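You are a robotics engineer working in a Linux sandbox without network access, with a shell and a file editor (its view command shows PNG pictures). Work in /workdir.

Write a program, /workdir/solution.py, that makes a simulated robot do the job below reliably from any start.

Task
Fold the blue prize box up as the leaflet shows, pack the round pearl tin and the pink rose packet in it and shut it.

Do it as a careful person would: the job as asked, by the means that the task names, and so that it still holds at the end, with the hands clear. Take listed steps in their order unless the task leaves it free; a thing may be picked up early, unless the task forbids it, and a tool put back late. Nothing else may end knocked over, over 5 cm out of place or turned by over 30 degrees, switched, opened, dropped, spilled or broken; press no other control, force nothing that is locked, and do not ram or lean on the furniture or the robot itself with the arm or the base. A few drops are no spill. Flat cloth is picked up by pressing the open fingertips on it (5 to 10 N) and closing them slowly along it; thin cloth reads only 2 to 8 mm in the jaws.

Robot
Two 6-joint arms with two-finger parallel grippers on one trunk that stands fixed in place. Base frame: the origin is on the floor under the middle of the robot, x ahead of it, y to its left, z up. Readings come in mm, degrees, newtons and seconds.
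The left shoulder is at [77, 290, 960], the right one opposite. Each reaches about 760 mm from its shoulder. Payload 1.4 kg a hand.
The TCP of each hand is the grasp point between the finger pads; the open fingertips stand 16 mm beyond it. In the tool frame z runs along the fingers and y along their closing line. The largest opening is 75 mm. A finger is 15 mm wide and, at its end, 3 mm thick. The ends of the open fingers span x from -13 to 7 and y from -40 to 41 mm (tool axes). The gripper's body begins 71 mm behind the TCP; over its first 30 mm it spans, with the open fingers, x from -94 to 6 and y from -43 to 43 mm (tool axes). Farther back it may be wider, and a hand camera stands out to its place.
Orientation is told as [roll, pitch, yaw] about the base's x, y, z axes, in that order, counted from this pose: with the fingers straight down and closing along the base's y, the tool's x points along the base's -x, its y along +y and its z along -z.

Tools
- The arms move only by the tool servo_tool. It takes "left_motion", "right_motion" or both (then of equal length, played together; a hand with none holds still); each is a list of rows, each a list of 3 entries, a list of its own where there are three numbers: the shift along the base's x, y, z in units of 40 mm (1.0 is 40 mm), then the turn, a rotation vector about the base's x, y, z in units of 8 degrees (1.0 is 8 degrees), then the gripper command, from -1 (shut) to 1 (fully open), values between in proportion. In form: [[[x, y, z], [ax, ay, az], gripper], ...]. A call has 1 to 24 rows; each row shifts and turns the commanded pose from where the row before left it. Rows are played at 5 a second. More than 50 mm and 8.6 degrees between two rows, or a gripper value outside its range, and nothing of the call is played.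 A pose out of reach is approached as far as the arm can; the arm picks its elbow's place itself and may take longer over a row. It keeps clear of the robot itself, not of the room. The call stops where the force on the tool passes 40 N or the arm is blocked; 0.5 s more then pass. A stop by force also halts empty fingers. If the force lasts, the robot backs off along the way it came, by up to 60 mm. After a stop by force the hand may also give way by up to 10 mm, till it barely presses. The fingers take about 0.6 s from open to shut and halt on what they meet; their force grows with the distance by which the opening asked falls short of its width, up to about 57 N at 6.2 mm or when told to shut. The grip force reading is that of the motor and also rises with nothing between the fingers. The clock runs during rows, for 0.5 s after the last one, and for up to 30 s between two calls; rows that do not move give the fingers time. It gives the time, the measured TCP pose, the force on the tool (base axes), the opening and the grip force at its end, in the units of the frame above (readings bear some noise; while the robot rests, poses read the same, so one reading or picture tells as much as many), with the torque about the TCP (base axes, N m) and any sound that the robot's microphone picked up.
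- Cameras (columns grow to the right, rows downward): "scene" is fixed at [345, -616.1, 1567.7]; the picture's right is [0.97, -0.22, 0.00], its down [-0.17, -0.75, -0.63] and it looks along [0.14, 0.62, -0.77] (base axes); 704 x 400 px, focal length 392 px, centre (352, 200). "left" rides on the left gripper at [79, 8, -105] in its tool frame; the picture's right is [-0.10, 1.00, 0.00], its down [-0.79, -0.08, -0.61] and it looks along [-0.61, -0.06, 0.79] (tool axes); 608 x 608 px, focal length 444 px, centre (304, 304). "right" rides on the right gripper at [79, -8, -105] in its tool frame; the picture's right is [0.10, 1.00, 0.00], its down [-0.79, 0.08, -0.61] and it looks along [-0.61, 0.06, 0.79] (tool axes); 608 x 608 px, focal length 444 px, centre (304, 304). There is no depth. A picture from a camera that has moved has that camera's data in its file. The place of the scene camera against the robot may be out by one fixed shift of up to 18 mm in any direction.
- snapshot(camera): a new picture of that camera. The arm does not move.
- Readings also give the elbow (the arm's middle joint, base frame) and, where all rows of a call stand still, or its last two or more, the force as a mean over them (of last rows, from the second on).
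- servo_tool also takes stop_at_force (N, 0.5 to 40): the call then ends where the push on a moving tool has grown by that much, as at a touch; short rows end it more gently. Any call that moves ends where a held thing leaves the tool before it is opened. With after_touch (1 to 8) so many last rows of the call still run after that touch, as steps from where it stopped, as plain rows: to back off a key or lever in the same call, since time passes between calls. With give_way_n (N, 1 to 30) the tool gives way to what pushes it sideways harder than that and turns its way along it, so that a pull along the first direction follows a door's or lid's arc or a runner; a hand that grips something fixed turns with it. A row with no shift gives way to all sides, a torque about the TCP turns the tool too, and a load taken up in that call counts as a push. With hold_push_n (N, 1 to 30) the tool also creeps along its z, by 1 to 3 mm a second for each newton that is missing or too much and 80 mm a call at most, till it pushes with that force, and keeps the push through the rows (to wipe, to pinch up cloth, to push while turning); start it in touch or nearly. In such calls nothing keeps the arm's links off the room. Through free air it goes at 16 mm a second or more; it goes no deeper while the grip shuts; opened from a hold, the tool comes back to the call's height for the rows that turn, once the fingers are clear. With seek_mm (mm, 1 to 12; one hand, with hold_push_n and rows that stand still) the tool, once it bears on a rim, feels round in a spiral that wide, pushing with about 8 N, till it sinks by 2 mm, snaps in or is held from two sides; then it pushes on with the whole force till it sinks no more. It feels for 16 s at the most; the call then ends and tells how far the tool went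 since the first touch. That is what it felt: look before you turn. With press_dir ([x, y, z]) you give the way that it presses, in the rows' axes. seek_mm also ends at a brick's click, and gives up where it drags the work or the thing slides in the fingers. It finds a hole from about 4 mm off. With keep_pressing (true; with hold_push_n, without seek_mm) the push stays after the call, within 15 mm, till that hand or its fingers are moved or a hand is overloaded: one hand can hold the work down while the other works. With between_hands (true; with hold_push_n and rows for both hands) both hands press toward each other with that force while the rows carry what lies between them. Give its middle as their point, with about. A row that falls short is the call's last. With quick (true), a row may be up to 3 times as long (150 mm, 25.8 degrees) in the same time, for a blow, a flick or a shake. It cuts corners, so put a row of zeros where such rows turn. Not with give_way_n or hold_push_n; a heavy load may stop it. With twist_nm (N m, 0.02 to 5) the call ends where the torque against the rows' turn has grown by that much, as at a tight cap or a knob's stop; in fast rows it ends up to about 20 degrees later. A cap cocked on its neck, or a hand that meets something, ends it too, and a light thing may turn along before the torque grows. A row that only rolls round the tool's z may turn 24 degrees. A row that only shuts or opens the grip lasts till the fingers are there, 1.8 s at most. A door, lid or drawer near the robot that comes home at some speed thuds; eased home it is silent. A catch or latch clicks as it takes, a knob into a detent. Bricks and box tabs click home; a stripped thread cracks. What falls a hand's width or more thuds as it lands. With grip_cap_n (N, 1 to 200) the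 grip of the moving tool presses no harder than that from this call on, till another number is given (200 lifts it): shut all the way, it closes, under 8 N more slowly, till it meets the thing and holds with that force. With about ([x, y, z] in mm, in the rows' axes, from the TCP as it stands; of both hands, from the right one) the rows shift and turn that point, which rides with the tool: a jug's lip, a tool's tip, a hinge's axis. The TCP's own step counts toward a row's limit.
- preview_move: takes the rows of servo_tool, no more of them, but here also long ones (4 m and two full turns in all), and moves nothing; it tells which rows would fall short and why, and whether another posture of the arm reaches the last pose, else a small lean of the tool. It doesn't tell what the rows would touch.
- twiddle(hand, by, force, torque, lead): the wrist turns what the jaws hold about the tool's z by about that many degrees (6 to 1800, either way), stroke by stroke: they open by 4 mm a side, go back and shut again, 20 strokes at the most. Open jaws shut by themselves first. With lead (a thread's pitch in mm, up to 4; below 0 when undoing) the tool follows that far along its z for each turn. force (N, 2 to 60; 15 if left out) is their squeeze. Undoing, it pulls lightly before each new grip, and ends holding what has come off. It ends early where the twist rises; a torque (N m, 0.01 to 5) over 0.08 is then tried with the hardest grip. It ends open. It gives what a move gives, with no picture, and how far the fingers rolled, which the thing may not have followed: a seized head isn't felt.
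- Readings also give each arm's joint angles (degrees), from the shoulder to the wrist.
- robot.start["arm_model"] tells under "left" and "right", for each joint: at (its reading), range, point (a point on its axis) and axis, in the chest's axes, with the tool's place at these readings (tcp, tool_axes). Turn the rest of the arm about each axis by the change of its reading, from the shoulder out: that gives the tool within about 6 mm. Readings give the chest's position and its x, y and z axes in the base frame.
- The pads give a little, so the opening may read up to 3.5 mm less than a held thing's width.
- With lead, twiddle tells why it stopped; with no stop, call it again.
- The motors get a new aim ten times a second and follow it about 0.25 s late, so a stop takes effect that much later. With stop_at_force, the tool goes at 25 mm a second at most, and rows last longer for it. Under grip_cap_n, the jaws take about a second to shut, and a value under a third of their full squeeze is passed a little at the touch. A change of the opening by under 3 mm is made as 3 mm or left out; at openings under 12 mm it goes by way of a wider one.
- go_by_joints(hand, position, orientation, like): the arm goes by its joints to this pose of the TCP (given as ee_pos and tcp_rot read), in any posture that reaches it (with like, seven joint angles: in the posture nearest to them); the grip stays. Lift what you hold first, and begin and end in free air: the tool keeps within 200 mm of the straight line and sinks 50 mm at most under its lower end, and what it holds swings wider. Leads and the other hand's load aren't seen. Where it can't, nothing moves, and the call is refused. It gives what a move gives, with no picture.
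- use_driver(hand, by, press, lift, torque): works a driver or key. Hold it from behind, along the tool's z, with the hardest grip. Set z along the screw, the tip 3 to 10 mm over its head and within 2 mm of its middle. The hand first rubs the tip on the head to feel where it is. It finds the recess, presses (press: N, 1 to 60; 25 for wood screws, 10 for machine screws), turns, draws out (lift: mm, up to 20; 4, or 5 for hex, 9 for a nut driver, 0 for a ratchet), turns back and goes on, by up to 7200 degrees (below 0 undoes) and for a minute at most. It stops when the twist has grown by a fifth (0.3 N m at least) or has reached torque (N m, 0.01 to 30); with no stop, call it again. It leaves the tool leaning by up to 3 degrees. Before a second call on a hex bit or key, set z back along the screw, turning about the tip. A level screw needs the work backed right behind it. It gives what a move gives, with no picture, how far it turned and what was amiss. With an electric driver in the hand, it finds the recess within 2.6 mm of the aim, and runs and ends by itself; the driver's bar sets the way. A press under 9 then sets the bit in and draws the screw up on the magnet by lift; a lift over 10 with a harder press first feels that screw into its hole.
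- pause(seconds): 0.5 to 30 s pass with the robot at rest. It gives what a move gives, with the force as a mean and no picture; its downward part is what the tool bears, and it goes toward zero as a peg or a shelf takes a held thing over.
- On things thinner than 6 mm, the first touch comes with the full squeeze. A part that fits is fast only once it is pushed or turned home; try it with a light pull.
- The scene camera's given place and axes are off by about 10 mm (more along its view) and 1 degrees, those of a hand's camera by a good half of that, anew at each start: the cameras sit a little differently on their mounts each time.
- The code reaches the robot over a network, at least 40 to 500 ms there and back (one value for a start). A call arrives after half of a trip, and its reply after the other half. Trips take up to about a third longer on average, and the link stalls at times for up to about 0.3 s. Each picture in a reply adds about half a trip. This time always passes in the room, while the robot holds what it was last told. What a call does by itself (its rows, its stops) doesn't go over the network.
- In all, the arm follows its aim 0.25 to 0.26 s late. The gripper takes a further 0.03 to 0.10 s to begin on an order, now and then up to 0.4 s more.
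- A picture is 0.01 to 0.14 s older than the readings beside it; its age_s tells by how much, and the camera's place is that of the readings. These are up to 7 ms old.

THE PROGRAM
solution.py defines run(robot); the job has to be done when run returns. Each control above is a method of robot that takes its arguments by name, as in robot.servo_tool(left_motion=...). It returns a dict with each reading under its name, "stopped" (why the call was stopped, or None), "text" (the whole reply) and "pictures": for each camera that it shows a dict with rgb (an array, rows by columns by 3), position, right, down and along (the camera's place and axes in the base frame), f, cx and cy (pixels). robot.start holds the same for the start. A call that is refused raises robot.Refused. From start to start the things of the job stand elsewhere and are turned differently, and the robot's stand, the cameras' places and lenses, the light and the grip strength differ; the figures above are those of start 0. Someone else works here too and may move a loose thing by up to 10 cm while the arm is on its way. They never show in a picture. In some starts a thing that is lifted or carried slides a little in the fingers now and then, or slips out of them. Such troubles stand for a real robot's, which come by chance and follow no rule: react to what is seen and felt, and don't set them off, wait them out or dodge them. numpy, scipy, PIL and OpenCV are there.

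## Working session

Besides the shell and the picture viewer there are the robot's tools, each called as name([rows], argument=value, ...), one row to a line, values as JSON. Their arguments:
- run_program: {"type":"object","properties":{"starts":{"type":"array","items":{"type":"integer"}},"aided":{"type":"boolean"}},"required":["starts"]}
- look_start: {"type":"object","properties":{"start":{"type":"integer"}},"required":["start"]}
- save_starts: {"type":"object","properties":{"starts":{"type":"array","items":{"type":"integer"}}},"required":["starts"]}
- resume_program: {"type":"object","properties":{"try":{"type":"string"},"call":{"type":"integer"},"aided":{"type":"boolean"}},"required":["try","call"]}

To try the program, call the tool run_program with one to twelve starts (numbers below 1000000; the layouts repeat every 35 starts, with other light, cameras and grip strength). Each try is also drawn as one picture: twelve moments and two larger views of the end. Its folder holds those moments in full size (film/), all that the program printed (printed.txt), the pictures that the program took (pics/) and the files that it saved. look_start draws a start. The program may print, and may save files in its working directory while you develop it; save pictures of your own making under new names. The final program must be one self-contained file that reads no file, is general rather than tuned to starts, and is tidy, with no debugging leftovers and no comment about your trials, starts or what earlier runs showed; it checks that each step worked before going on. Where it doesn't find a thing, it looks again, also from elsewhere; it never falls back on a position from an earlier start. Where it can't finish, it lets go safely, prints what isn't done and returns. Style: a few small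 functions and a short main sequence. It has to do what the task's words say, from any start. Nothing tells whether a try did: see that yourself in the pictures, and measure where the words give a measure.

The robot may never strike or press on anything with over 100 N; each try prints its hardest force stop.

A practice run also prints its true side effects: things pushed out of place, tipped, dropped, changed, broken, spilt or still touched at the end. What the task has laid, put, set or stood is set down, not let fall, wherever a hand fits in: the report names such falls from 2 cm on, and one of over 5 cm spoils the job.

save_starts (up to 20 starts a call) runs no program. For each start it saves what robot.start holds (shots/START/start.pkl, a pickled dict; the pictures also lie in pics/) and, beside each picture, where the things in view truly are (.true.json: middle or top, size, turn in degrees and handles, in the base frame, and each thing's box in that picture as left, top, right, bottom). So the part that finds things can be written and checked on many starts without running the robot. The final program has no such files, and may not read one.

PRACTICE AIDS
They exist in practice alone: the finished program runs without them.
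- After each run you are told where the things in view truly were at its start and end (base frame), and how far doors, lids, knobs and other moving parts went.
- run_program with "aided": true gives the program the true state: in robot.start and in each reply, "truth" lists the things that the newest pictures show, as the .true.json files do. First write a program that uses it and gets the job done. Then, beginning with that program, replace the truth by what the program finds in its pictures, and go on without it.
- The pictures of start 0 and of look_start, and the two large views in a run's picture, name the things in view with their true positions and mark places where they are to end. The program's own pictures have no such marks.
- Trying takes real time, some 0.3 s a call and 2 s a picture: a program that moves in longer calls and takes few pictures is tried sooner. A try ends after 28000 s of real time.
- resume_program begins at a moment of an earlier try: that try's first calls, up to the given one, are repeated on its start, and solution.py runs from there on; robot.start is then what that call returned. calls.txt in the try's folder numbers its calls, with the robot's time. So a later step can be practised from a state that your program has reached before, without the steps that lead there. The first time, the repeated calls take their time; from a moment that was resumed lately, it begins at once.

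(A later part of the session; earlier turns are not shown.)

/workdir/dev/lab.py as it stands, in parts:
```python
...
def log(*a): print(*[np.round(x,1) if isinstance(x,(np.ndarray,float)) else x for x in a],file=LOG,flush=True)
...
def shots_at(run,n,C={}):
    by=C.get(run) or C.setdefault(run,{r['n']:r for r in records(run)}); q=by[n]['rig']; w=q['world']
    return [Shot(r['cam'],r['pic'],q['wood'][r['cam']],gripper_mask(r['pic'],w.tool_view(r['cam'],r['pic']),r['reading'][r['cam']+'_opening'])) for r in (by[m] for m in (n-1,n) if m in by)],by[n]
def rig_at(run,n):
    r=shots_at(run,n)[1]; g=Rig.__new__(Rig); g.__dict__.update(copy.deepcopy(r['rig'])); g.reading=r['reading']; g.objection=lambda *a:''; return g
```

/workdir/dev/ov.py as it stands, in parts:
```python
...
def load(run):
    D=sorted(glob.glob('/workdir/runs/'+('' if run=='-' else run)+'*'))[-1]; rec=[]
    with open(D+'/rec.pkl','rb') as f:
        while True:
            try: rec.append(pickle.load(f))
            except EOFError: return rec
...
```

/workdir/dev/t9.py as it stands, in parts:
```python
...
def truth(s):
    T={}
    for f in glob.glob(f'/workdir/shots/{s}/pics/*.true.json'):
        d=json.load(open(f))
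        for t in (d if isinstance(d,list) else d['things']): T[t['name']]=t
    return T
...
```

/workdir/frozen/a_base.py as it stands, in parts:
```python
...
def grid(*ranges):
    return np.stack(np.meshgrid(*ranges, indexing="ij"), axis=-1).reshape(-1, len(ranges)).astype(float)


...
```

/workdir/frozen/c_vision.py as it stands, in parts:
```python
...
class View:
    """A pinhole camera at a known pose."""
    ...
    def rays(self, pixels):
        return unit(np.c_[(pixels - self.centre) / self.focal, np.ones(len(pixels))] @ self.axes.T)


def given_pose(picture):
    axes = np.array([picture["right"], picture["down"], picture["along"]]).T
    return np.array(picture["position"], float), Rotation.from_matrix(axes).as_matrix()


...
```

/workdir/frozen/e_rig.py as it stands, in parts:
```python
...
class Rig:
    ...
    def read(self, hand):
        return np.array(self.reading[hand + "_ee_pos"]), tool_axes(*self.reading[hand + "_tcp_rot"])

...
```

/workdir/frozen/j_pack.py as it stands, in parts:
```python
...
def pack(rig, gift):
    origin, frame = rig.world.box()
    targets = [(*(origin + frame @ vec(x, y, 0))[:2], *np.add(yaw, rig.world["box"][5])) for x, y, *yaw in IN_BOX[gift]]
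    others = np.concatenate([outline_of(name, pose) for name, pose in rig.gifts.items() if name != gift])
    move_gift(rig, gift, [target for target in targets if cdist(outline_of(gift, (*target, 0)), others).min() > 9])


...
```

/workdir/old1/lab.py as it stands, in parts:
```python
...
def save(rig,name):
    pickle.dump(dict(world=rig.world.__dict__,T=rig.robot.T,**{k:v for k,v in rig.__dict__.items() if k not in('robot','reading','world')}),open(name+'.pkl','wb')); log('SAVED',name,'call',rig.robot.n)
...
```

```bash
cd /workdir; cat src/c_vision.py src/d_model.py
```

```text
# ---------------------------------------------------------------- pictures

class View:
    """A pinhole camera at a known pose."""

    def __init__(self, picture, position, axes):
        self.position, self.axes = position, axes
        self.focal, self.centre = picture["f"], vec(picture["cx"], picture["cy"])

    def local(self, points):
        return (points - self.position) @ self.axes

    def pixels(self, points):
        local = self.local(points)
        return local[..., :2] / np.maximum(local[..., 2:], 1.0) * self.focal + self.centre

    def rays(self, pixels):
        return unit(np.c_[(pixels - self.centre) / self.focal, np.ones(len(pixels))] @ self.axes.T)


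def given_pose(picture):
    axes = np.array([picture["right"], picture["down"], picture["along"]]).T
    return np.array(picture["position"], float), Rotation.from_matrix(axes).as_matrix()


def camera_mount(start, hand):
    """The pose of a hand's camera in the tool frame, as the robot gives it."""
    (position, axes), tool = given_pose(start["pictures"][hand]), tool_axes(*start[hand + "_tcp_rot"])
    return tool.T @ (position - start[hand + "_ee_pos"]), tool.T @ axes


def sample(image, pixels):
    pixels = (np.asarray(pixels) - 0.5).astype(np.float32)
    if pixels.ndim == 2:
        return sample(image, pixels[None] + 0.5)[0] if len(pixels) else np.zeros((0,) + image.shape[2:])
    return cv2.remap(image, pixels, None, cv2.INTER_LINEAR, borderMode=cv2.BORDER_REPLICATE)


def smooth(picture, sigma=0.9):
    return cv2.GaussianBlur(picture["rgb"].astype(np.float32), (0, 0), sigma)


def tint_of(rgb):
    """Red and blue against green, which is much the same in light and shade."""
    logs = np.log(rgb + 4)
    return logs[..., ::2] - logs[..., 1:2]


def wood_tint(picture):
    """The tint that a camera gives the table, from a picture that shows much of it."""
    rgb = smooth(picture).reshape(-1, 3)
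    tints = tint_of(rgb[rgb[:, 0] > np.median(rgb[:, 0])])
    warmth = tints[:, 0] - tints[:, 1]
    return np.median(tints[warmth > np.percentile(warmth, 95) - 0.22], axis=0)


def ridge_points(image, least):
    """Places and uphill directions of the steps in a one-channel image."""
    gx, gy = cv2.Sobel(image, -1, 1, 0) / 8, cv2.Sobel(image, -1, 0, 1) / 8
    slope = np.hypot(gx, gy)
    found = cv2.Canny((gx * 16).astype(np.int16), (gy * 16).astype(np.int16), 16 * least, 24 * least, L2gradient=True)
    v, u = np.nonzero(np.pad(found[3:-3, 3:-3], 3))
    v, u = v[::len(v) // 30000 + 1], u[::len(v) // 30000 + 1]
    pixels, normals = np.c_[u, v] + 0.5, unit(np.c_[gx[v, u], gy[v, u]])
    before, at, after = sample(slope, pixels - normals), slope[v, u], sample(slope, pixels + normals)
    peak = np.clip(0.5 * (before - after) / np.minimum(before - 2 * at + after, -1e-3), -1, 1)
    return pixels + normals * peak[:, None], normals


def gripper_mask(picture, view, opening):
    """The pixels that a hand hides from its own camera, whose view is given in the tool frame."""
    finger = vec((6, 0, 16), (-3, 0, 16), (6, 3, 16), (6, 0, -71), (6, 26, -71), (-85, 0, -71), (-85, 26, -71))
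    parts = [(finger + Y * opening / 2) * (1, side, 1) for side in (1, -1)] + [grid((-94, 6), (-200, 200), (-57, -110))]
    mask = np.zeros(picture["rgb"].shape[:2], np.uint8)
    for corners in parts:
        cv2.fillConvexPoly(mask, cv2.convexHull(view.pixels(corners).astype(np.int32)), 1)
    return np.pad(cv2.dilate(mask, np.ones((17, 17), np.uint8))[4:-4, 4:-4], 4, constant_values=1) > 0


WOOD, BLUE, PINK, PALE, HIDDEN = range(5)
TINTS = np.float32([(0, 0), (-0.57, 0.68), (0.12, 0.45), (-0.16, 0.3)])     # as against that of the wood


class Shot:
    """A hand camera's picture, with the kind of surface at each pixel and the places where blue card ends.
    Small blue patches are taken for the leaflet's drawings."""

    def __init__(self, hand, picture, wood, hidden):
        self.hand, self.picture = hand, picture
        rgb = smooth(picture)
        unlike = np.linalg.norm((tint_of(rgb) - wood)[:, :, None] - TINTS, axis=-1)
        self.kinds = np.where(hidden, HIDDEN, np.argmin(unlike * (1.5, 1, 1, 1), axis=-1)).astype(np.uint8)
        pixels, normals = ridge_points(rgb[..., 0] - 0.6 * rgb[..., 2], 1.5)
        inside = np.min([sample(unlike[..., BLUE], pixels - k * normals) for k in (2.5, 5, 8)], axis=0)
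        outside = np.max([sample(unlike[..., BLUE], pixels + k * normals) for k in (1, 2.5)], axis=0)
        _, patches, sizes, _ = cv2.connectedComponentsWithStats(np.uint8(self.kinds == BLUE))
        specks = sizes[:, cv2.CC_STAT_AREA] < 0.12 * np.max(sizes[1:, cv2.CC_STAT_AREA], initial=0)
        drawn = sample(np.float32(specks[patches] | hidden), pixels - 3 * normals) > 0.5
        keep = (inside < 0.25) & (outside > np.maximum(inside + 0.15, 0.25)) & ~drawn
        self.edges, self.normals = pixels[keep], normals[keep]

    def kind_at(self, pixels):
        cells = np.clip(pixels, 0, np.subtract(self.kinds.shape[::-1], 1)).astype(int)
        return self.kinds[cells[..., 1], cells[..., 0]]

    def nearest_edges(self, pixels, normals, lever):
        """For each expected bit of edge, the nearest seen one that faces the same way, and how far off it is."""
        seen = np.r_[np.c_[self.edges, self.normals * lever], [[1e4] * 4]]
        gaps, nearest = cKDTree(seen).query(np.c_[pixels, normals * lever])
        return seen[nearest, :2], gaps


def card_depths(eye, rays, turns, shifts):
    """How far each ray goes till it meets the folded card."""
    depths = np.full(len(rays), np.inf)
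    for k, (frame, shift) in enumerate(zip(turns, shifts)):
        start, ways = (eye - shift) @ frame, rays @ frame
        for height in (0, CARD):
            lengths = (height - start[2]) / (ways[:, 2] + 1e-12)
            hit = (lengths > 0) & (panel_at(start + lengths[:, None] * ways) == k)
            depths[hit] = np.minimum(depths, lengths)[hit]
    return depths


def expected_edges(shot, view, angles):
    """The edge samples at which blue should end in a view, against the background or against a raw cut edge:
    indices, pixels, outward directions and lengths."""
    turns, shifts = fold(angles)[:2]
    frames = turns[EDGE_PANEL]
    points = np.einsum("nij,nj->ni", frames, EDGE_POINT) + shifts[EDGE_PANEL]
    steps = np.einsum("nij,nj->ni", frames, EDGE_STEP)
    cut, face = unit(np.cross(steps, frames[:, :, 2])), frames[:, :, 2] * np.sign(EDGE_POINT[:, 2:] - 1)
    sight, pixels = view.position - points, view.pixels(points)
    cut_shows, face_shows = np.sum(sight * cut, axis=1) > 0, np.sum(sight * face, axis=1) > 0
    along = view.pixels(points + steps) - pixels
    normals = unit(along)[:, ::-1] * (1, -1)
    widths = np.sum((view.pixels(points - CARD * face) - pixels) * normals, axis=1)
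    outward = np.sign(np.sum((view.pixels(points + cut + face) - pixels) * normals, axis=1))
    outward = np.where(cut_shows & face_shows, np.sign(widths), outward)
    index = np.flatnonzero((cut_shows | face_shows) & (shot.kind_at(pixels) != HIDDEN))
    beyond = pixels[index] + (2.5 * outward[:, None] * normals)[index]
    depths = card_depths(view.position, view.rays(beyond), turns, shifts)
    outline = np.isinf(depths) & (cut_shows != face_shows)[index]
    raw = (EDGE_IS_CUT & cut_shows & (np.abs(widths) > 1.3) & (points[:, 2] > 12))[index] & np.isfinite(depths)
    raw[raw] = card_depths(view.position, -sight[index[raw]], turns, shifts) > 0.992
    normals = normals[index] * np.where(outline, outward[index], np.sign(widths[index]))[:, None]
    index = index[outline | raw]
    return index, pixels[index], normals[outline | raw], np.linalg.norm(along[index], axis=1)


def find_fingertip(picture, view, side, opening, reach=48):
    """How far a finger's end is from where a view in the tool frame expects it (pixels), and how clear it is."""
    corners = vec((6, 6.6, -4), (6, 2.4, 15), (6, 1.6, 16), (6, 0, 16), (-3, 0, 16), (-23, 0, -4))
    corners = view.pixels((corners + Y * opening / 2) * (1, side, 1))
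    shade = np.log(smooth(picture) + 8)
    gx, gy = cv2.Sobel(shade, -1, 1, 0) / 8, cv2.Sobel(shade, -1, 0, 1) / 8
    shifts = np.stack(np.meshgrid(*[np.arange(-reach, reach, 0.5)] * 2), axis=-1)
    scores = []
    for a, b in zip(corners, corners[1:]):
        normal = unit(b - a)[::-1] * (1, -1)
        for point in np.linspace(a, b, int(np.linalg.norm(b - a) / 3) + 4)[1:-1]:
            step = sample(gx, shifts + point) * normal[0] + sample(gy, shifts + point) * normal[1]
            along = sample(gx, shifts + point) * normal[1] - sample(gy, shifts + point) * normal[0]
            excess = np.maximum(np.linalg.norm(step, axis=-1) - np.linalg.norm(along, axis=-1), 0)
            scores.append(np.sqrt(excess))
    score = np.mean(scores, axis=0)
    best = np.unravel_index(np.argmax(score), score.shape)
    return shifts[best], score[best]


# ---------------------------------------------------------------- what is where

PLAY = 0.15         # how far the joints stray from their usual faults in any one picture
BOX_POSE = [0, 1, 5]


class World:
    """A Kalman estimate of the arms' faults, the cameras' mounts, the box's pose and its crease angles."""

    def __init__(self):
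        spreads = {"box": [15, 15, 0.3, 0.05, 0.05, 3], "creases": [0.05] * (len(NAMES) - 1)}
        for hand in HANDS:
            spreads.update({hand: ARM_SPREAD, hand + " camera": [6, 4.5, 6] + [0.6] * 3, hand + " play": [PLAY] * 6})
        ends = np.cumsum([len(spread) for spread in spreads.values()])
        self.part = {name: np.arange(end - len(spread), end) for (name, spread), end in zip(spreads.items(), ends)}
        self.state = np.zeros(ends[-1])
        self.state[2] = TABLE
        self.cover = np.diag(np.concatenate(list(spreads.values())) ** 2.0)
        self.mounts, self.locked = {}, []

    def __getitem__(self, name):
        return self.state[self.part[name]]

    def reset(self, index, values, spreads):
        """Replaces a part of the estimate by a fresh guess."""
        self.state[index] = values
        self.cover[index, :] = self.cover[:, index] = 0
        self.cover[index, index] = np.square(spreads)

    def loosen(self, shift):
        """Allows for the box having shifted by about this much, and its started creases having settled."""
        self.cover[BOX_POSE, BOX_POSE] += np.square([shift, shift, shift / 3])
        started = self.part["creases"][(self["creases"] > 3) & ~np.isin(NAMES[1:], self.locked)]
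        self.cover[started, started] += (shift / 3) ** 2

    def expect(self, crease, angle, spread):
        if crease not in self.locked:
            self.reset(self.part["creases"][NAMES.index(crease) - 1], angle, spread)

    def lock(self, angles):
        for crease, angle in angles.items():
            self.expect(crease, angle, 0.05)
            self.locked.append(crease)

    def angle(self, crease):
        return self["creases"][NAMES.index(crease) - 1]

    def box(self):
        pose = self["box"]
        return pose[:3], turn([pose[3], pose[4], 0]) @ turn(Z * pose[5])

    def true_pose(self, hand, position, axes):
        error = fault_effects(hand, position, axes) @ self[hand]
        return position + error[:3], turn(error[3:]) @ axes

    def read_pose(self, hand, position, axes):
        """What the arm reads when its TCP is truly at this pose."""
        error = fault_effects(hand, position, axes) @ self[hand]
        error = fault_effects(hand, position - error[:3], turn(-error[3:]) @ axes) @ self[hand]
        return position - error[:3], turn(-error[3:]) @ axes

    def camera(self, shot):
        """A shot's true view in the base frame, and how the state shifts and turns it (6 rows)."""
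        hand, (position, axes) = shot.hand, given_pose(shot.picture)
        (offset, tilt), mount = self.mounts[hand], self[hand + " camera"]
        tool = axes @ tilt.T
        tcp = position - tool @ offset
        faults, effects = fault_effects(hand, tcp, tool), np.zeros((6, len(self.state)))
        error = faults @ self[hand] + faults[:, :6] @ self[hand + " play"]
        tool = turn(error[3:]) @ tool
        lever = tool @ (offset + mount[:3])
        faults[:3] += np.radians(np.cross(faults[3:].T, lever)).T
        effects[:, self.part[hand]], effects[:, self.part[hand + " play"]] = faults, faults[:, :6]
        effects[:, self.part[hand + " camera"]] = np.kron(np.eye(2), tool)
        return View(shot.picture, tcp + error[:3] + lever, tool @ turn(mount[3:]) @ tilt), effects

    def box_view(self, shot):
        view, (origin, frame) = self.camera(shot)[0], self.box()
        return View(shot.picture, frame.T @ (view.position - origin), frame.T @ view.axes)

    def tool_view(self, hand, picture):
        (offset, tilt), mount = self.mounts[hand], self[hand + " camera"]
        return View(picture, offset + mount[:3], turn(mount[3:]) @ tilt)

    def solve(self, prior, misses, slopes, weights):
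        """One Gauss-Newton step from the state so far; gives the covariance that goes with it."""
        weighted = slopes.T * weights
        cover = np.linalg.solve(np.eye(len(prior)) + self.cover @ weighted @ slopes, self.cover)
        self.state = prior - cover @ weighted @ (misses + slopes @ (prior - self.state))
        return (cover + cover.T) / 2

    def see_fingers(self, hand, picture, opening):
        """Finds how a hand's camera sits on its mount from its own open fingers."""
        (offset, tilt), prior = self.mounts[hand], self.state.copy()
        nominal = View(picture, offset, tilt)
        shifts, scores = zip(*[find_fingertip(picture, nominal, side, opening) for side in (1, -1)])
        if min(scores) < 0.3 or np.linalg.norm(shifts[0] - shifts[1]) > 45:
            return False
        ends = np.array([vec(3, side * (opening / 2 + 1), 9) for side in (1, -1)])
        seen = nominal.pixels(ends) + shifts
        for _ in range(3):
            view = self.tool_view(hand, picture)
            slopes = np.zeros((4, len(prior)))
            twice = np.repeat(ends, 2, axis=0)
            pulls = pixel_slopes(view, twice, np.tile(np.eye(2), (2, 1)))
            slopes[:, self.part[hand + " camera"]] = -twist_slopes(pulls, twice - view.position)
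            cover = self.solve(prior, (view.pixels(ends) - seen).ravel(), slopes, np.ones(4))
        self.cover = cover
        return True

    def edge_misses(self, shot, index, pixels, normals):
        """How far the edge samples lie beyond the pixels matched to them, and how the state changes that."""
        view, effects = self.camera(shot)
        (origin, frame), (turns, shifts, directions, hinges) = self.box(), fold(self["creases"])
        panels = EDGE_PANEL[index]
        local = np.einsum("nij,nj->ni", turns[panels], EDGE_POINT[index]) + shifts[panels]
        points = local @ frame.T + origin
        pulls = pixel_slopes(view, points, normals)
        slopes = -twist_slopes(pulls, points - view.position) @ effects
        slopes[:, self.part["box"]] = twist_slopes(pulls, points - origin)
        swings = np.radians(np.cross(directions, local[:, None] - hinges))
        slopes[:, self.part["creases"]] = np.einsum("nki,ni->nk", swings, pulls @ frame) * CARRIED_BY[panels]
        return np.sum((view.pixels(points) - pixels) * normals, axis=1), slopes

    def matches(self, shot, scale):
        """The edges expected in a shot: misses, slopes, weights, panels, lengths and whether they are seen."""
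        index, pixels, normals, lengths = expected_edges(shot, self.box_view(shot), self["creases"])
        seen, gaps = shot.nearest_edges(pixels, normals, 5 + 3 * scale)
        misses, slopes = self.edge_misses(shot, index, seen, normals)
        weights = lengths / 16 / (1 + (gaps / (2 * scale + 1.5)) ** 4) / (scale ** 2 + misses ** 2)
        inside, outside = (shot.kind_at(pixels + step * normals) == BLUE for step in (-3.5, 3.5))
        return misses, slopes, weights, EDGE_PANEL[index], lengths, (gaps < 3) | (inside & ~outside)

    def fit(self, shots, scales=(20, 12, 8, 5, 3, 2, 1, 1)):
        """Fits the estimate to the card's edges in one shot from each hand, or from one of them.
        Gives for each panel the length of edge that is expected and the length that is seen."""
        for shot in shots:
            self.reset(self.part[shot.hand + " play"], 0, PLAY)
        prior = self.state.copy()
        for scale in scales:
            *terms, panels, lengths, seen = map(np.concatenate, zip(*[self.matches(shot, scale) for shot in shots]))
            cover = self.solve(prior, *terms)
        self.cover = cover
        return np.bincount(panels, lengths, len(NAMES)), np.bincount(panels, lengths * seen, len(NAMES))

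    def search(self, shots, thing, pose, reach, yaws, step=12, table=None):
        """The pose (x, y, yaw) near this one at which a thing's points show the surfaces that they should,
        and its score, which is about 1 for one clear sighting."""
        (points, rewards), views = thing, [self.camera(shot)[0] for shot in shots]
        for _ in range(3):
            places = grid(*[np.arange(-way, way + 0.1, step) for way in reach], [TABLE]) + (*pose[:2], 0)
            scores = np.zeros((len(yaws), len(places)))
            for (k, yaw), (shot, view) in product(enumerate(yaws), zip(shots, views)):
                kinds = shot.kind_at(view.pixels(places[:, None] + points @ turn(Z * (pose[2] + yaw)).T))
                scores[k] += np.maximum(rewards[range(len(points)), kinds].mean(axis=1), 0) ** 3
            scores *= table.room(places, 40) > 10 if table else 1
            k, place = np.unravel_index(np.argmax(scores), scores.shape)
            pose, reach, step = vec(*places[place, :2], pose[2] + yaws[k]), (step, step), step / 3
            yaws = np.linspace(-1, 1, 7) * (yaws[1] - yaws[0]) if len(yaws) > 1 else [0]
        return pose, np.cbrt(np.max(scores))

    def search_box(self, shots, reach):
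        """Puts the box where its shape covers the most blue and the least table."""
        points = card_points(self["creases"])[::9]
        box = points, np.tile(vec(-1, 1, -0.3, -0.3, 0), (len(points), 1))
        self.reset(BOX_POSE, self.search(shots, box, self.state[BOX_POSE], reach, range(-48, 49, 12), 20)[0], (15, 15, 4))


def pixel_slopes(view, points, normals):
    """How far the points' pixels move along the normals for a shift of the points."""
    local = view.local(points)
    along = -np.sum(normals * local[:, :2], axis=1) / local[:, 2]
    return np.c_[normals, along] * (view.focal / local[:, 2:]) @ view.axes.T


def twist_slopes(pulls, levers):
    return np.c_[pulls, np.radians(np.cross(levers, pulls))]
```

```bash
cd /workdir; cat dev/lab.py dev/freeze.sh dev/stub.py dev/B dev/S dev/G; cat dev/dry.py | head -60; cat dev/x_pry.py; cat dev/points.txt
```

```text
from core import *
LOG=open('log.txt','w')
def log(*a): print(*[np.round(x,1) if isinstance(x,(np.ndarray,float)) else x for x in a],file=LOG,flush=True)
TN={'front':'front wall','rim':'wall top','inner':'inner wall','back':'back wall','lid':'lid','flap':'lid flap'}
SH={n:''.join(w[0] for w in n.split()).upper() if ' ' in n else n for n in NAMES}
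RIG=[]
_init=Rig.__init__
def _i(s,robot): RIG[:]=[s]; _init(s,robot)
Rig.__init__=_i
def slim(r): return {k:v for k,v in r.items() if k not in('pictures','truth')}
class Spy:
    """wraps the robot: counts calls, keeps truth and pictures"""
    def __init__(s,robot): s.r=robot; s.start=robot.start; s.Refused=robot.Refused; s.n=0; s.T={}; s.note(robot.start); Spy.me=s; s.t0=time.time()
    def note(s,r):
        for t in r.get('truth',[]): s.T[t['name']]=t
        s.seen={t['name'] for t in r.get('truth',[])}
    def __getattr__(s,name):
        def call(**k):
            r=getattr(s.r,name)(**k); s.n+=1; s.note(r); g=RIG[0]
            if name=='snapshot':
                with open('rec.pkl','ab') as f: pickle.dump(dict(cam=k['camera'],n=s.n,pic=r['pictures'][k['camera']],truth=dict(s.T),seen=s.seen,mirrored=isinstance(g.robot,Mirrored),rig={k:v for k,v in g.__dict__.items() if k not in('robot','reading')},reading=slim(g.reading)),f)
            elif name=='preview_move':
                if 'fall short' in r['text']: log('   ?',r['text'].replace(' hand would fall short','').replace('the arm would meet ','').split('; short')[0][:90])
            else:
                for h in HANDS:
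                    F=np.linalg.norm(r[h+'_wrist_force'])
                    if F>30: log('   F',s.n,h,np.round(r[h+'_wrist_force']))
                extra=[l.replace('out of reach, approached as far as the arm can','OOR') for l in r['text'].split('\n') if not any(l.startswith(x) for x in('stops so far','time_s','left_','right_','chest','left joints','right joints'))]
                if extra: log('   !',s.n,extra)
            return r
        return call
def true_angles(T,seen=None):
    mir=abs(T['blue prize box']['yaw'])<90; out={}
    for n in NAMES[1:]:
        t=TN.get(n) or n.replace('far','right' if mir else 'left').replace('near ','left ' if mir else 'right ').replace('wing','lid wing')
        t='blue prize box '+t
        if t in (seen if seen is not None else T): out[n]=T[t]['now']
    return out
def true_box(T):
    b=T['blue prize box']; mir=abs(b['yaw'])<90
    return vec(b['centre'][0],-b['centre'][1],-b['yaw']) if mir else vec(b['centre'][0],b['centre'][1],b['yaw']%360-180)
def true_item(T,k):
    m=-1 if abs(T['blue prize box']['yaw'])<90 else 1; t=T.get({'tin':'round pearl tin','packet':'pink rose packet'}[k])
    return vec(t['centre'][0],m*t['centre'][1],m*t['yaw']) if t else vec(0,0,0)*np.nan
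LAST={}
def show(rig,hand=None,tag=''):
    spy=Spy.me; a=[spy.n,tag]
    for h in ([hand] if isinstance(hand,str) else hand or []):
        st=rig.state(h); a+=[h[0]+'(%.0f,%.0f,%.0f)'%tuple(st.tip)]+(['o',st.opening] if abs(st.opening-rig.aim[h].opening)>2 else [])
    if 'blue prize box' in spy.T:
        b=spy.T['blue prize box']; now={SH[k]:v for k,v in true_angles(spy.T).items()}; now.update(zip(('x','y','yaw'),true_box(spy.T)),tilt=b['tilt'])
            if abs(v-(LAST.get(k,0) if hand else 0))>1.6: a.append(f'{k}={v:.0f}'); LAST[k]=v
    log(*a)
def rpy(R):
    z=-R[:,2]; return f"lean({np.degrees(np.arcsin(z[0])):.0f},{np.degrees(np.arcsin(z[1])):.0f}) yaw {np.degrees(np.arctan2(-R[1,0],-R[0,0])):.0f}"
def told(paths): log('plan',*[h[0]+' '+rpy(p[5].axes) for h,p in paths.items()]); return paths
VERB=[]
def hook(rig,kind,a,paths=None):
    spy=Spy.me; T=spy.T; aided='blue prize box' in T
    if kind=='step': log('==',spy.n,a,'t=%d'%RIG[0].reading['time_s'])
    elif kind=='look':
        w=a[1]; A=true_angles(T,spy.seen) if aided else {}; p=w.state[BOX_POSE]
        log('look',spy.n,'%.2f'%a[0],'(%.0f,%.0f,%.0f)'%tuple(p),'e(%.0f,%.0f,%.1f)'%tuple(p-true_box(T)) if aided else '',*[f'{SH[k]}={w.angle(k):.0f}'+(f'/{A[k]:.0f}' if k in A else '') for k in NAMES[1:] if abs(w.angle(k)-rig.world.angle(k))>2.5 or abs(w.angle(k)-A.get(k,w.angle(k)))>3])
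    elif kind=='glance':
        old=rig.world; d=[rig.state(h).tip for h in HANDS]; rig.world=a[1]; d=[rig.state(h).tip-t for h,t in zip(HANDS,d)]; rig.world=old
        log(' glance',spy.n,'%.2f'%a[0],int(a[2]),*['(%.1f,%.1f,%.1f)'%tuple(x) for x in d])
    elif kind=='gift':
        e=a[1]-true_item(T,a[0].split()[1]) if aided else vec(0,0,0); log('gift',spy.n,a[0].split()[1],'%.2f'%a[2],'(%.0f,%.0f,%.0f)'%tuple(a[1]),'e(%.0f,%.0f,%.0f)'%(*e[:2],(e[2]+90)%180-90))
    else: show(rig,[kind]+[h for h in paths if h!=kind],'. '+a)
HOOK.append(hook)
import core
_plan=core.plan
def plan(rig,*jobs):
    t=time.time(); P=_plan(rig,*jobs); log(' plan %.0fs'%(time.time()-t),*[h[0]+' '+rpy(p[5].axes)+' o%d'%p[5].opening for h,p in P.items()]); return P
core.plan=plan
def play(g,steps):
    try:
        for s in steps:
            s(g)
            if s is prepare: log('table',g.table.edge,g.table.ys[[0,-1]],g.table.ends.min())
        log('DONE')
    except Failed as e: log('FAILED',e)
    show(g); log('real %.0f s'%(time.time()-Spy.me.t0))
def rundir(run): return '/workdir/runs/'+run if os.path.isdir('/workdir/runs/'+run) else sorted(glob.glob('/workdir/runs/'+('' if run=='-' else run)+'*'))[-1]
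def records(run):
    with open(rundir(run)+'/rec.pkl','rb') as f:
        while True:
            try: r=pickle.load(f)
            except EOFError: return
            if r.get('mirrored'): r['cam']=OTHER[r['cam']]; r['pic']=Mirrored.__new__(Mirrored).flipped('',r['pic'])
            yield r
def resume(robot,run,n):
    """rebuilds the rig from the picture record of call n"""
    r=next(r for r in records(run) if r['n']==n); spy=Spy(robot); rig=Rig.__new__(Rig); rig.__dict__.update(r['rig']); RIG[:]=[rig]
    spy.T={**r['truth'],**spy.T}; rig.robot=Mirrored(spy) if r['mirrored'] else spy; rig.reading=r['reading']; spy.n=n
    return rig
def auto_resume(robot):
    """finds the record that fits robot.start among the points listed in dev/points.txt"""
    t=robot.start['time_s']; best=None
    for line in open('/workdir/dev/points.txt'):
        run,n=line.split(); r=next(r for r in records(run) if r['n']==int(n)); rd=r['reading']
        d=abs(rd['time_s']-t)+abs(rd['right_ee_pos' if r['mirrored'] else 'left_ee_pos'][2]-robot.start['left_ee_pos'][2])
        if best is None or d<best[0]: best=d,run,int(n)
    log('resume',*best); return resume(robot,*best[1:])
_resume=resume
def resume(*a):
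    g=_resume(*a); g.world.__dict__.setdefault('locked',[]); g.__dict__.setdefault('heard','')
    pass
    return g
_look=core.look
def look(rig,changes=(),pose=PARKED):
    rig._changes=dict(changes); return _look(rig,changes,pose)
core.look=look
def shots_at(run,n,C={}):
    by=C.get(run) or C.setdefault(run,{r['n']:r for r in records(run)}); q=by[n]['rig']; w=q['world']
    return [Shot(r['cam'],r['pic'],q['wood'][r['cam']],gripper_mask(r['pic'],w.tool_view(r['cam'],r['pic']),r['reading'][r['cam']+'_opening'])) for r in (by[m] for m in (n-1,n) if m in by)],by[n]
def rig_at(run,n):
    r=shots_at(run,n)[1]; g=Rig.__new__(Rig); g.__dict__.update(copy.deepcopy(r['rig'])); g.reading=r['reading']; g.objection=lambda *a:''; return g
#!/bin/bash
# freeze.sh [stub]: solution.py = logging stub on a frozen copy of src
cd /workdir; rm -rf frozen; cp -r src frozen
(echo "import os; os.environ['SRC']='/workdir/frozen'"; cat ${1:-dev/stub.py}) > solution.py
import sys; sys.path.insert(0,'/workdir/dev')
from lab import *
def run(robot):
    play(Rig(Spy(robot)),STEPS)
#!/bin/bash
# B run: one line per start with the steps tried
cd /workdir
for d in $(ls -d runs/${1}*); do echo "## ${d#runs/}: $(grep '^==\|^FAILED\|^DONE\|click\|passed its\|Error\|^table' $d/log.txt | uniq | sed 's/^== [0-9]* //; s/ t=[0-9]*//; s/folding the //; s/.*click.*/CLICK/; s/.*passed its limit at \([0-9]*\).*/STOP\1/; s/moving the box/mv/; s/far /F/; s/near /N/; s/front ear/FE/; s/back ear/BE/; s/side/S/; s/wing/W/; s/rolling the front wall/roll/; s/packing the [a-z]* /pack-/; s/putting the [a-z]* \([a-z]*\) aS/aside-\1/; s/table \([0-9]*\).*/E\1/' | tr '\n' ',') $(tail -2 $d/log.txt | tr '\n' ' ')"; done
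#!/bin/bash
# S run 'pattern' [nth]: the lines of one step
grep -v '^ *?\|^ glance' /workdir/runs/$1/log.txt | awk -v p="$2" -v n=${3:-1} '/^==/&&$0~p{k++} k==n{print} k==n&&/^look/{exit}' | sed 's/ x([^)]*)//; s/ o 2.[0-9]//; s/; the commanded.*//; s/^[0-9]* \. //' | cut -c1-130
#!/bin/bash
# G [from line]: last run's log, compact
grep -v '~\|glance\|^ *?' /workdir/runs/${2:-$(ls /workdir/runs | tail -1)}/log.txt | sed -n "${1:-1},\$p" | sed 's/ x([^)]*)//; s/; the comm.*//; s/^[0-9]* \. //' | cut -c1-160
from lab import *
import lab,sys
lab.LOG=sys.stdout
START=pickle.load(open('/workdir/shots/15/start.pkl','rb'))
class Dummy: start=START
def dry(x,y,yaw,gap=None,**ang):
    g=Rig(Dummy()); w=g.world; w.state[w.part['box']]=(x,y,750,0,0,yaw); g.objection=lambda *p:''
    inv={v:k for k,v in SH.items()}
    for k,v in ang.items(): w.expect(inv[k],v,.3)
    for h in HANDS: g.aim[h]=lookout(h,*PARKED)
    if gap is not None:
        t=Table.__new__(Table); t.ys=np.arange(-440,440,4); t.ends=np.where(abs(t.ys+60)<260,x+139+gap,890); g.obstacles=t.obstacles()
    return g
def diag(rig,*jobs):
    out=[]
    for job in jobs:
        L=[options(rig,h,*job[h]) for h in job]; s=' '.join(f'{h[0]}:{len(l)}' for h,l in zip(job,L))
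        if len(L)==2 and all(L):
            C=sorted(product(*L),key=lambda c:c[0][0]+c[1][0])[:2500]; G=np.array([gap_between(c[0][2][::3],c[1][2][::3]) for c in C]); s+=f' maxgap {G.max():.0f}'
            for c,gp in zip(C,G):
                if gp>45: s+=f' cost {c[0][0]+c[1][0]:.1f} '+' | '.join(rpy(o[1][0].axes).replace('lean','').replace(' yaw ','') for o in c); break
        elif all(L): s+=' '+rpy(L[0][0][1][0].axes)
        out.append(s)
    return ' || '.join(out)
def cost(rig,jobs):
    C=[(sum(o[0] for o in c),c) for job in jobs for c in product(*[options(rig,h,*job[h]) for h in job])]
    for k,c in sorted(C,key=lambda c:c[0])[:6000]:
        if len(c)==1 or gap_between(c[0][2][::3],c[1][2][::3])>40: return round(k,1)
    return '--'
def why(rig,hand,route,choices,card,top=2):
    box=rig.world.box(); tree=cKDTree(np.r_[card@box[1].T+box[0],rig.obstacles]); R=[]
    for c,axes in choices:
        path=route(axes); aims=[a.placed(*box) for a in path+[above(path[0])]]; aims+=by_joints(hand,aims[-1],lookout(hand,*PARKED),9)[:5]; M={}
        def put(k,v,i): M[k]=min(M.get(k,(99,0)),(round(v),i))
        for i,a in enumerate(aims):
            q=aim_angles(hand,a); p=q+give_per_newton(hand,q)@a.push; b=arm_balls(hand,q,a.opening)
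            for j in range(6): put(f'q{j+1}',min(min(q[j],p[j])-JOINT_MIN[j],JOINT_MAX[j]-max(q[j],p[j])),i)
            put('body',body_gap(hand,b),i); put('card',2*np.min(tree.query(b[:,:3])[0]-b[:,3]),i); put('table',np.min((b[:,2]-b[:,3])[b[:,3]>11])-760,i)
            if a.push.any(): put('cbody',body_gap(hand,arm_balls(hand,p,a.opening))-6,i); put('lead',(MOST_LEAD-np.linalg.norm(joint_lines(hand,p)[2][0]+a.axes@TIP-a.tip))/2,i)
        R.append((sorted((v,k) for k,v in M.items())[:3],rpy(axes)))
    for r in sorted(R,reverse=True)[:top]: print('   ',hand,r[1],' '.join(f'{k}={v[0]}@{v[1]}' for v,k in r[0]))
def explain(rig,*jobs):
    for job in jobs:
        for h in job:
            if len(options(rig,h,*job[h]))<3: why(rig,h,*job[h])
    return diag(rig,*jobs)
UP=dict(FS=86,NS=86); EARS=dict(FS=89,NS=89,FFE=90,NFE=90,FBE=88,NBE=88); TRAY=dict(EARS,front=90,rim=81,inner=98); WINGS=dict(TRAY,FW=93,NW=93)
A={'tFhook':({},lambda w:side_tilt(w,'far')),'tFpry':({},lambda w:side_tilt(w,'far')),'tNpry':({},lambda w:side_tilt(w,'near')),'tN2':(dict(FS=11),lambda w:side_tilt(w,'near')),'tF2':(dict(NS=11),lambda w:side_tilt(w,'far')),
 'sF':(dict(FS=11),lambda w:side_fold(w,'far',None)),'sNhook':(dict(FS=86),lambda w:side_fold(w,'near',10)),'sN':(dict(FS=86,NS=11),lambda w:side_fold(w,'near',None)),
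 **{SH[e]:(UP,partial(ear_fold,ear=e)) for e in NAMES if 'ear' in e.split()},'roll':(EARS,front_roll)}
B={'tFW':(TRAY,lambda w:wing_tilt(w,'far')),'tNW':(TRAY,lambda w:wing_tilt(w,'near')),'FW':(dict(TRAY,FW=14),lambda w:wing_fold(w,'far',None)),'NWhook':(dict(TRAY,FW=93),lambda w:wing_fold(w,'near',10)),'NW':(dict(TRAY,FW=93,NW=14),lambda w:wing_fold(w,'near',None)),
 'tB':(WINGS,back_tilt),'flap':(dict(WINGS,back=14),flap_fold),'back':(dict(WINGS,back=14,flap=70),back_fold),'shut':(dict(WINGS,back=44,lid=13,flap=70),lid_shut)}
import sys; sys.path.insert(0,'/workdir/dev')
from lab import *
def tilt(world,press,back,aside):
    steps=[({'far side':a,'near side':0.42*a},0.2*(a>0)+1.7*a/26,press,r) for a,r in ((0,3),(4,1),(13,1),(22,1))]
    def stroke(arc):
        route,ch=sweeping(arc,opening=75); return route,stances(X,[back],[aside,-aside],(90,-90))
    return [fold_job(world,roles,stroke,'near side',(-139.4,30*HANDS[roles[0]]),steps,(105,15*HANDS[roles[1]]),12,'far side') for roles in ROLES[1:]]
def run(robot):
    g=auto_resume(robot); look(g,g._changes); HOOK.clear()
    for press,back,aside in ((6,16,10),(4,16,10),(6,9,10),(4,9,10),(3,9,10),(6,4.5,10),(4,4.5,10),(4,9,0),(4,9,20),(4,16,0)):
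        try: P=core._plan(g,*tilt(g.world,press,back,aside)) if 0 else lab._plan(g,*tilt(g.world,press,back,aside))
        except Failed: log(press,back,aside,'no plan'); continue
        g.move({h:p[:APPROACH] for h,p in P.items()},pace=40,rest=1)
        follow(g,{h:p[APPROACH:-4] for h,p in P.items()}); out=[]; t0=g.reading['time_s']
        for k in range(7):
            A=true_angles(Spy.me.T); out.append('%.1fs:%.0f/%.0f'%(g.reading['time_s']-t0,A['far side'],A['near side']))
            if A['far side']<3: break
            g.go('left',g.in_box(g.aim['left']).but())
        log(press,back,aside,*out); let_go(g,{'left':0,'right':75})
import lab
077_start1 55
077_start5 41
```

```bash
cd /workdir; grep -n 'packing the rose\|^table' runs/090_start16/log.txt | head; awk '/packing the rose/{k++} k==1' runs/090_start16/log.txt | cut -c1-260 | head -20; ls runs/090_start16; cat runs/090_start16/calls.txt | tail -5 | cut -c1-200; cat dev/t9.py | head -30
```

```text
21:table 282 [-592  340] 620
225:== 330 packing the rose packet t=628
238:== 354 packing the rose packet t=666
251:== 380 packing the rose packet t=704
265:== 407 packing the rose packet t=745
279:== 435 packing the rose packet t=788
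293:FAILED packing the rose packet did not come off
== 330 packing the rose packet t=628
 plan 1s r lean(-6,-3) yaw -64 o75
gift 334 packet 0.86 (493,-514,-63) e(-21,-17,-2)
   ! 335 ['the right forearm leant on something, up to 13 N']
335 . grip r(113,-603,27)
   ! 336 ['the right forearm leant on something, up to 7 N']
gift 337 packet 0.00 (302,12,111) e(-212,509,-8)
look 342 0.86 (389,81,1) e(-4,-8,-2.0)
gift 342 packet 0.40 (651,-463,-60) e(137,34,1)
gift 345 packet 0.62 (491,-510,-63) e(-23,-13,-2)
gift 348 packet 0.65 (491,-510,-63) e(-23,-13,-2)
gift 351 packet 0.66 (491,-510,-63) e(-23,-13,-2)
gift 354 packet 0.66 (491,-510,-63) e(-23,-13,-2)
calls.txt
film
film.png
log.txt
pics
printed.txt
rec.pkl
solution.py
456 823.3 s snapshot
457 823.5 s snapshot
458 826.8 s servo_tool
459 826.9 s snapshot
460 827.1 s snapshot
from dry import *
import json,glob
def truth(s):
    T={}
    for f in glob.glob(f'/workdir/shots/{s}/pics/*.true.json'):
        d=json.load(open(f))
        for t in (d if isinstance(d,list) else d['things']): T[t['name']]=t
    return T
if __name__=='__main__':

    class Got(Exception): pass
    def go(*a,**k): raise Got(a[0])
    def can(gift,pose,bx=400):
        g=dry(bx,80,0,**dict(WINGS,back=44,lid=13,flap=70)); g.go=go; g.gifts={'pearl tin':vec(bx+42,105,0),'rose packet':vec(400,-400,0)}; g.gifts[gift]=vec(*pose)
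        try: pack(g,gift)
        except Got as e: return e.args[0][0]
        except Failed: return '.'
    core.plan=lab._plan
    for y in (-300,-450,-560):
        print(y,*['%d:'%x+''.join(can('rose packet',(x,y,a)) for a in range(-90,90,30)) for x in (640,690)],flush=True)
    for y in (-300,200,430): print(y,*['%d:'%x+can('pearl tin',(x,y,0)) for x in (700,730,760)],flush=True)
```

```bash
cd /workdir/dev; python - <<'EOF'
from t9 import *
for s in range(35):
    T=truth(s)
    o={k:np.round(v['centre']).astype(int).tolist() for k,v in T.items() if not k.startswith('blue prize box') and 'centre' in v and 'leaflet' not in k}
    print(s,' '.join(f"{k.split()[-1]}{tuple(v)}"+('@%d'%T[k]['yaw'] if 'packet' in k else '') for k,v in o.items()).replace(', ',','))
EOF
```

```text
0 tin(532,319,760) packet(463,-365,760)@-173
1 tin(453,231,760) packet(453,-501,760)@139
2 tin(621,237,760) packet(664,-393,760)@-22
3 tin(435,370,760) packet(495,-351,760)@-138
4 tin(327,187,760) packet(402,-496,760)@110
5 tin(344,264,760)
6 packet(572,-250,760)@158
7 tin(508,340,760) packet(642,-406,760)@95 rag(628,-672,951)
8 tin(446,141,760) packet(598,-521,760)@-9
9 tin(596,328,760) packet(465,-373,760)@-134
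10 tin(398,238,760) packet(374,-522,760)@-18
11 tin(447,175,760) packet(619,-505,760)@9
12 tin(565,336,760) packet(591,-391,760)@118
13 tin(486,336,760) packet(449,-298,760)@44
14 tin(628,170,760) packet(505,-481,760)@-101 rag(628,-772,951)
15 tin(360,229,760) packet(588,-475,760)@-86
16 tin(627,237,760) packet(514,-497,760)@119
17 tin(566,342,760) packet(544,-440,760)@-129
18 tin(646,338,760) packet(621,-415,760)@-64
19 tin(587,134,760) packet(547,-498,760)@-5
20 tin(480,308,760) packet(369,-413,760)@138 rag(528,-722,951)
21 tin(346,346,760) packet(316,-407,760)@105
22 tin(453,352,760) packet(585,-325,760)@-4 rag(578,-672,951)
23 tin(468,332,760) packet(343,-402,760)@167
24 tin(452,384,760) packet(451,-356,760)@-157
25 tin(503,288,760) packet(545,-378,760)@153
26 tin(560,267,760) packet(480,-440,760)@-77
27 tin(520,323,760) packet(367,-340,760)@148
28 tin(520,243,760) packet(620,-405,760)@24
29 tin(476,351,760) packet(565,-345,760)@-153
30 tin(632,272,760) packet(384,-359,760)@114
31 tin(500,328,760) packet(529,-280,760)@49
32 tin(407,246,760) packet(597,-380,760)@169
33 tin(407,306,760) packet(373,-380,760)@72
34 tin(636,218,760) packet(471,-374,760)@-153
```

```bash
cd /workdir; python - <<'EOF'
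from PIL import Image, ImageDraw
import glob
W,H=282,160
M=Image.new('RGB',(W*6,H*6))
for s in range(35):
    f=glob.glob(f'shots/{s}/pics/*scene.png')[0]
    im=Image.open(f).convert('RGB').resize((W,H)); ImageDraw.Draw(im).text((3,3),str(s),fill=(255,255,0))
    M.paste(im,(W*(s%6),H*(s//6)))
M.save('pics/a.png')
EOF
```

```text
(no output)
```

View /workdir/pics/a.png

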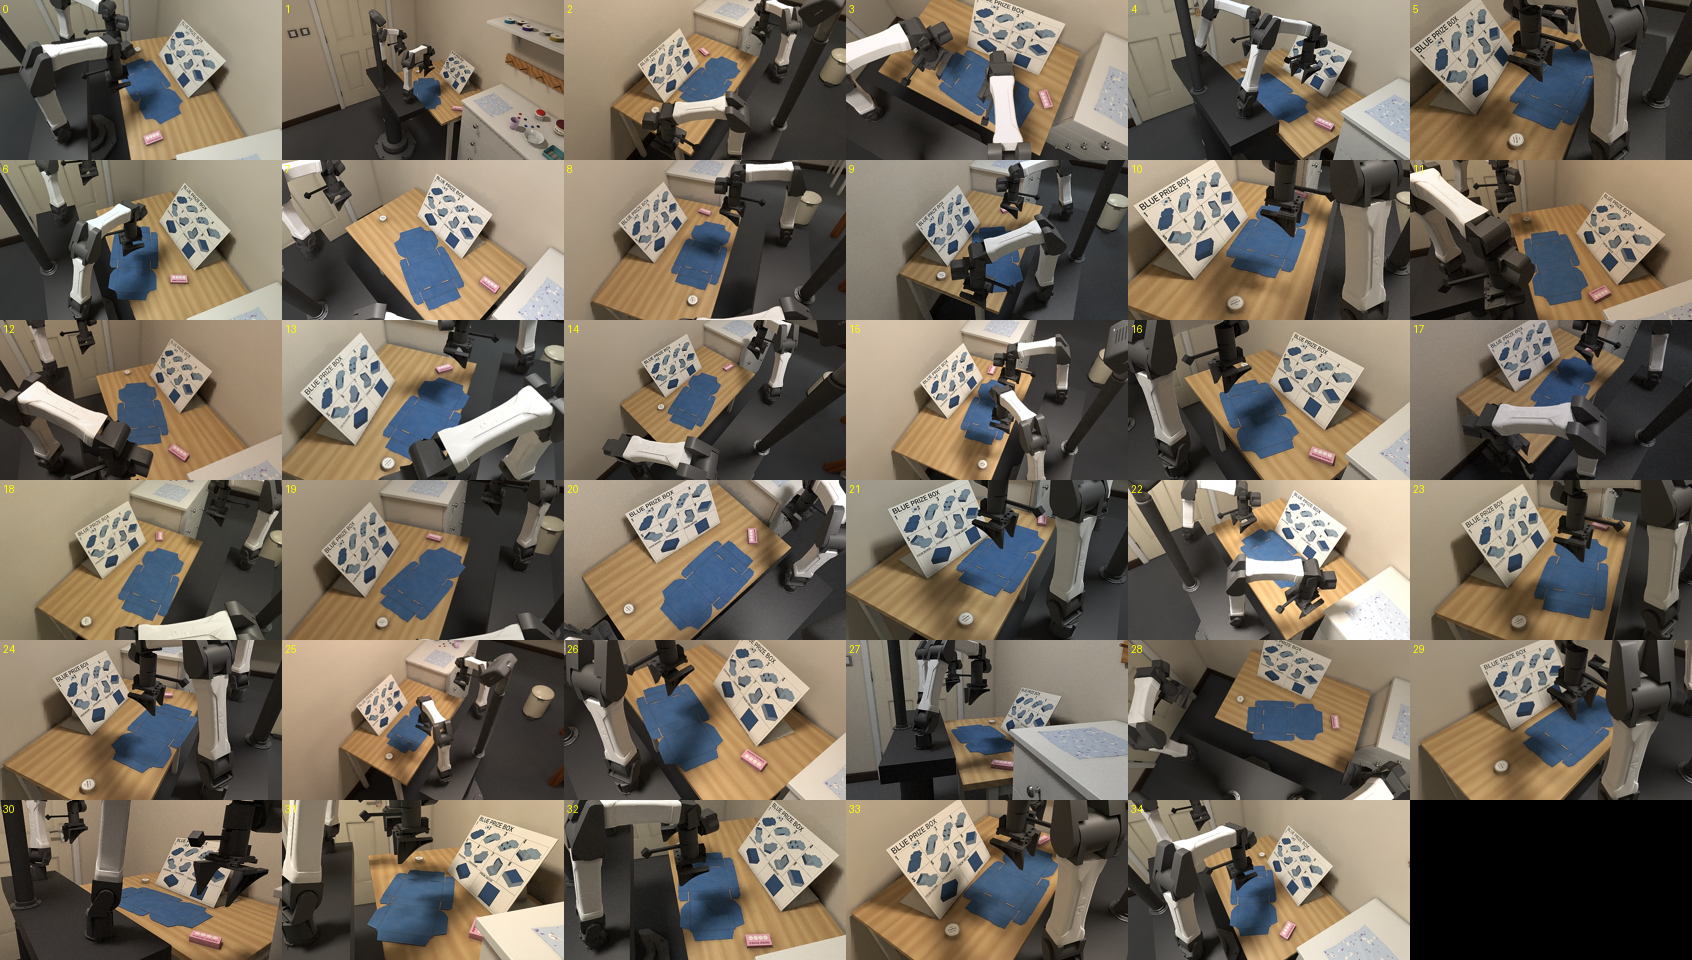

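```bash
cd /workdir/dev; python - <<'EOF'
from dry import *
st=pickle.load(open('/workdir/shots/16/start.pkl','rb')); p=st['pictures']['scene']; v=View(p,*given_pose(p))
def at(u,w,z):
    r=v.rays(np.array([[u*1.1,w*1.1]]))[0]; return (v.position+r*(z-v.position[2])/r[2]).round()
print('cab',at(495,306,950),at(640,203,950),'table',at(573,247,750),at(480,355,750))
core.plan=lab.plan
class Got(Exception): pass
def go(*a,**k): raise Got(a[0])
import glob
for run in sorted(glob.glob('/workdir/runs/090*'))+sorted(glob.glob('/workdir/runs/08[3-7]*')):
    L=open(run+'/log.txt').read().split('\n'); n=[int(l.split()[1]) for l in L if 'packing the rose' in l and l.startswith('==')]
    if not n: continue
    run=run.split('/')[-1]
    try: g=rig_at(run,n[0])
    except Exception as e: print(run,'x',repr(e)); continue
    print(run,g.table.ys[[0,-1]],np.ptp(g.table.ys),g.gifts['rose packet'].round(),end=' ')
    g.go=go; t=g.table
    slope=[(end+.7*h,y,750+h) for y,end in zip(t.ys[::2],t.ends[::2]) for h in range(0,270,8)]
    g.obstacles=np.r_[slope,grid(range(200,900,15),t.ys[[0,-1]]+(-10,10),750+np.arange(0,210,15))]
    try: pack(g,'rose packet')
    except Got as e: pass
    except Failed: print('fail')
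    shots_at.__defaults__[0].clear()
EOF
```

```text
cab [ 421. -602.  950.] [ 744. -620.  950.] table [ 803. -553.  750.] [ 480. -587.  750.]
090_start11 [-608  312] 920 [ 624. -493.   10.]  plan 1s r lean(-35,-6) yaw 10 o75
090_start12 [-396  528] 924 [579. 399.  63.]  plan 1s l lean(-12,-8) yaw 64 o75
090_start13 [-428  496] 924 [ 536. -342.  -97.]  plan 0s r lean(-5,13) yaw -98 o75
090_start14 [-584  340] 924 [ 500. -487. -100.]  plan 0s r lean(-5,13) yaw -100 o75
090_start16 [-592  340] 932 [ 496. -509.  -63.]  plan 1s r lean(-12,8) yaw -64 o75
090_start17 [-528  400] 928 [ 547. -436.   53.]  plan 0s r lean(1,14) yaw -124 o75
090_start18 [-524  396] 920 [ 615. -412.  -67.]  plan 0s r lean(-16,18) yaw -66 o75
090_start19 [-576  356] 932 [ 553. -499.   -3.]  plan 0s r lean(-24,-7) yaw -1 o75
090_start20 [-408  520] 928 [363. 409.  40.]  plan 1s l lean(-9,-8) yaw 39 o75
090_start23 [-532  392] 924 [ 329. -410.  -13.]  plan 0s r lean(-13,-4) yaw -12 o75
090_start24 [-444  480] 924 [440. 366. -23.]  plan 0s l lean(-11,5) yaw -23 o75
```

```bash
cd /workdir; ls runs | grep 'start10$'; grep -H '^table' runs/0[7-9]*/log.txt | awk '{gsub(/[\[\]]/," "); print $1,$2,$4-$3,$5}' | sed 's/runs\///; s/\/log.txt:table//' | tr '\n' ';'; cat dev/v8.py | head -20
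```

```text
007_start10
077_start10
070_start11 334 920 720;070_start15 274 908 624;070_start22 226 924 592;070_start5 194 924 560;075_start0 334 924 684;075_start2 266 908 604;075_start4 178 908 572;075_start6 274 924 656;075_start7 290 924 668;075_start8 334 928 696;075_start9 238 928 596;077_start0 334 924 684;077_start1 234 916 604;077_start10 186 876 564;077_start2 286 928 620;077_start3 230 924 584;077_start4 178 908 572;077_start5 194 928 556;077_start6 274 920 656;077_start8 334 928 696;077_start9 238 928 596;090_start11 334 920 720;090_start12 330 924 720;090_start13 290 924 664;090_start14 286 924 676;090_start16 282 932 620;090_start17 282 928 644;090_start18 326 920 684;090_start19 338 932 740;090_start20 178 928 552;090_start21 230 928 524;090_start23 182 924 568;090_start24 238 924 628;# v8.py cols scale run/call[:later call for the world]...
from lab import *
from ov import montage
import sys
ims=[];C={}
for a in sys.argv[3:]:
    run,n=a.split('/'); n,_,m=n.partition(':'); R=C.setdefault(run,list(records(run))); r=[r for r in R if r['n']==int(n)][0]
    q=[x for x in R if x['n']>=int(m or n)][0]['rig']; w=q['world']; h=r['cam']; w.__dict__.setdefault('locked',[])
    s=Shot(h,r['pic'],q['wood'][h],gripper_mask(r['pic'],w.tool_view(h,r['pic']),r['reading'][h+'_opening']))
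    im=overlay(w,s); cv2.putText(im,f"{a} {h}",(3,22),0,.8,(255,255,0),2); ims.append(im)
montage(ims,int(sys.argv[1]),float(sys.argv[2]))
```

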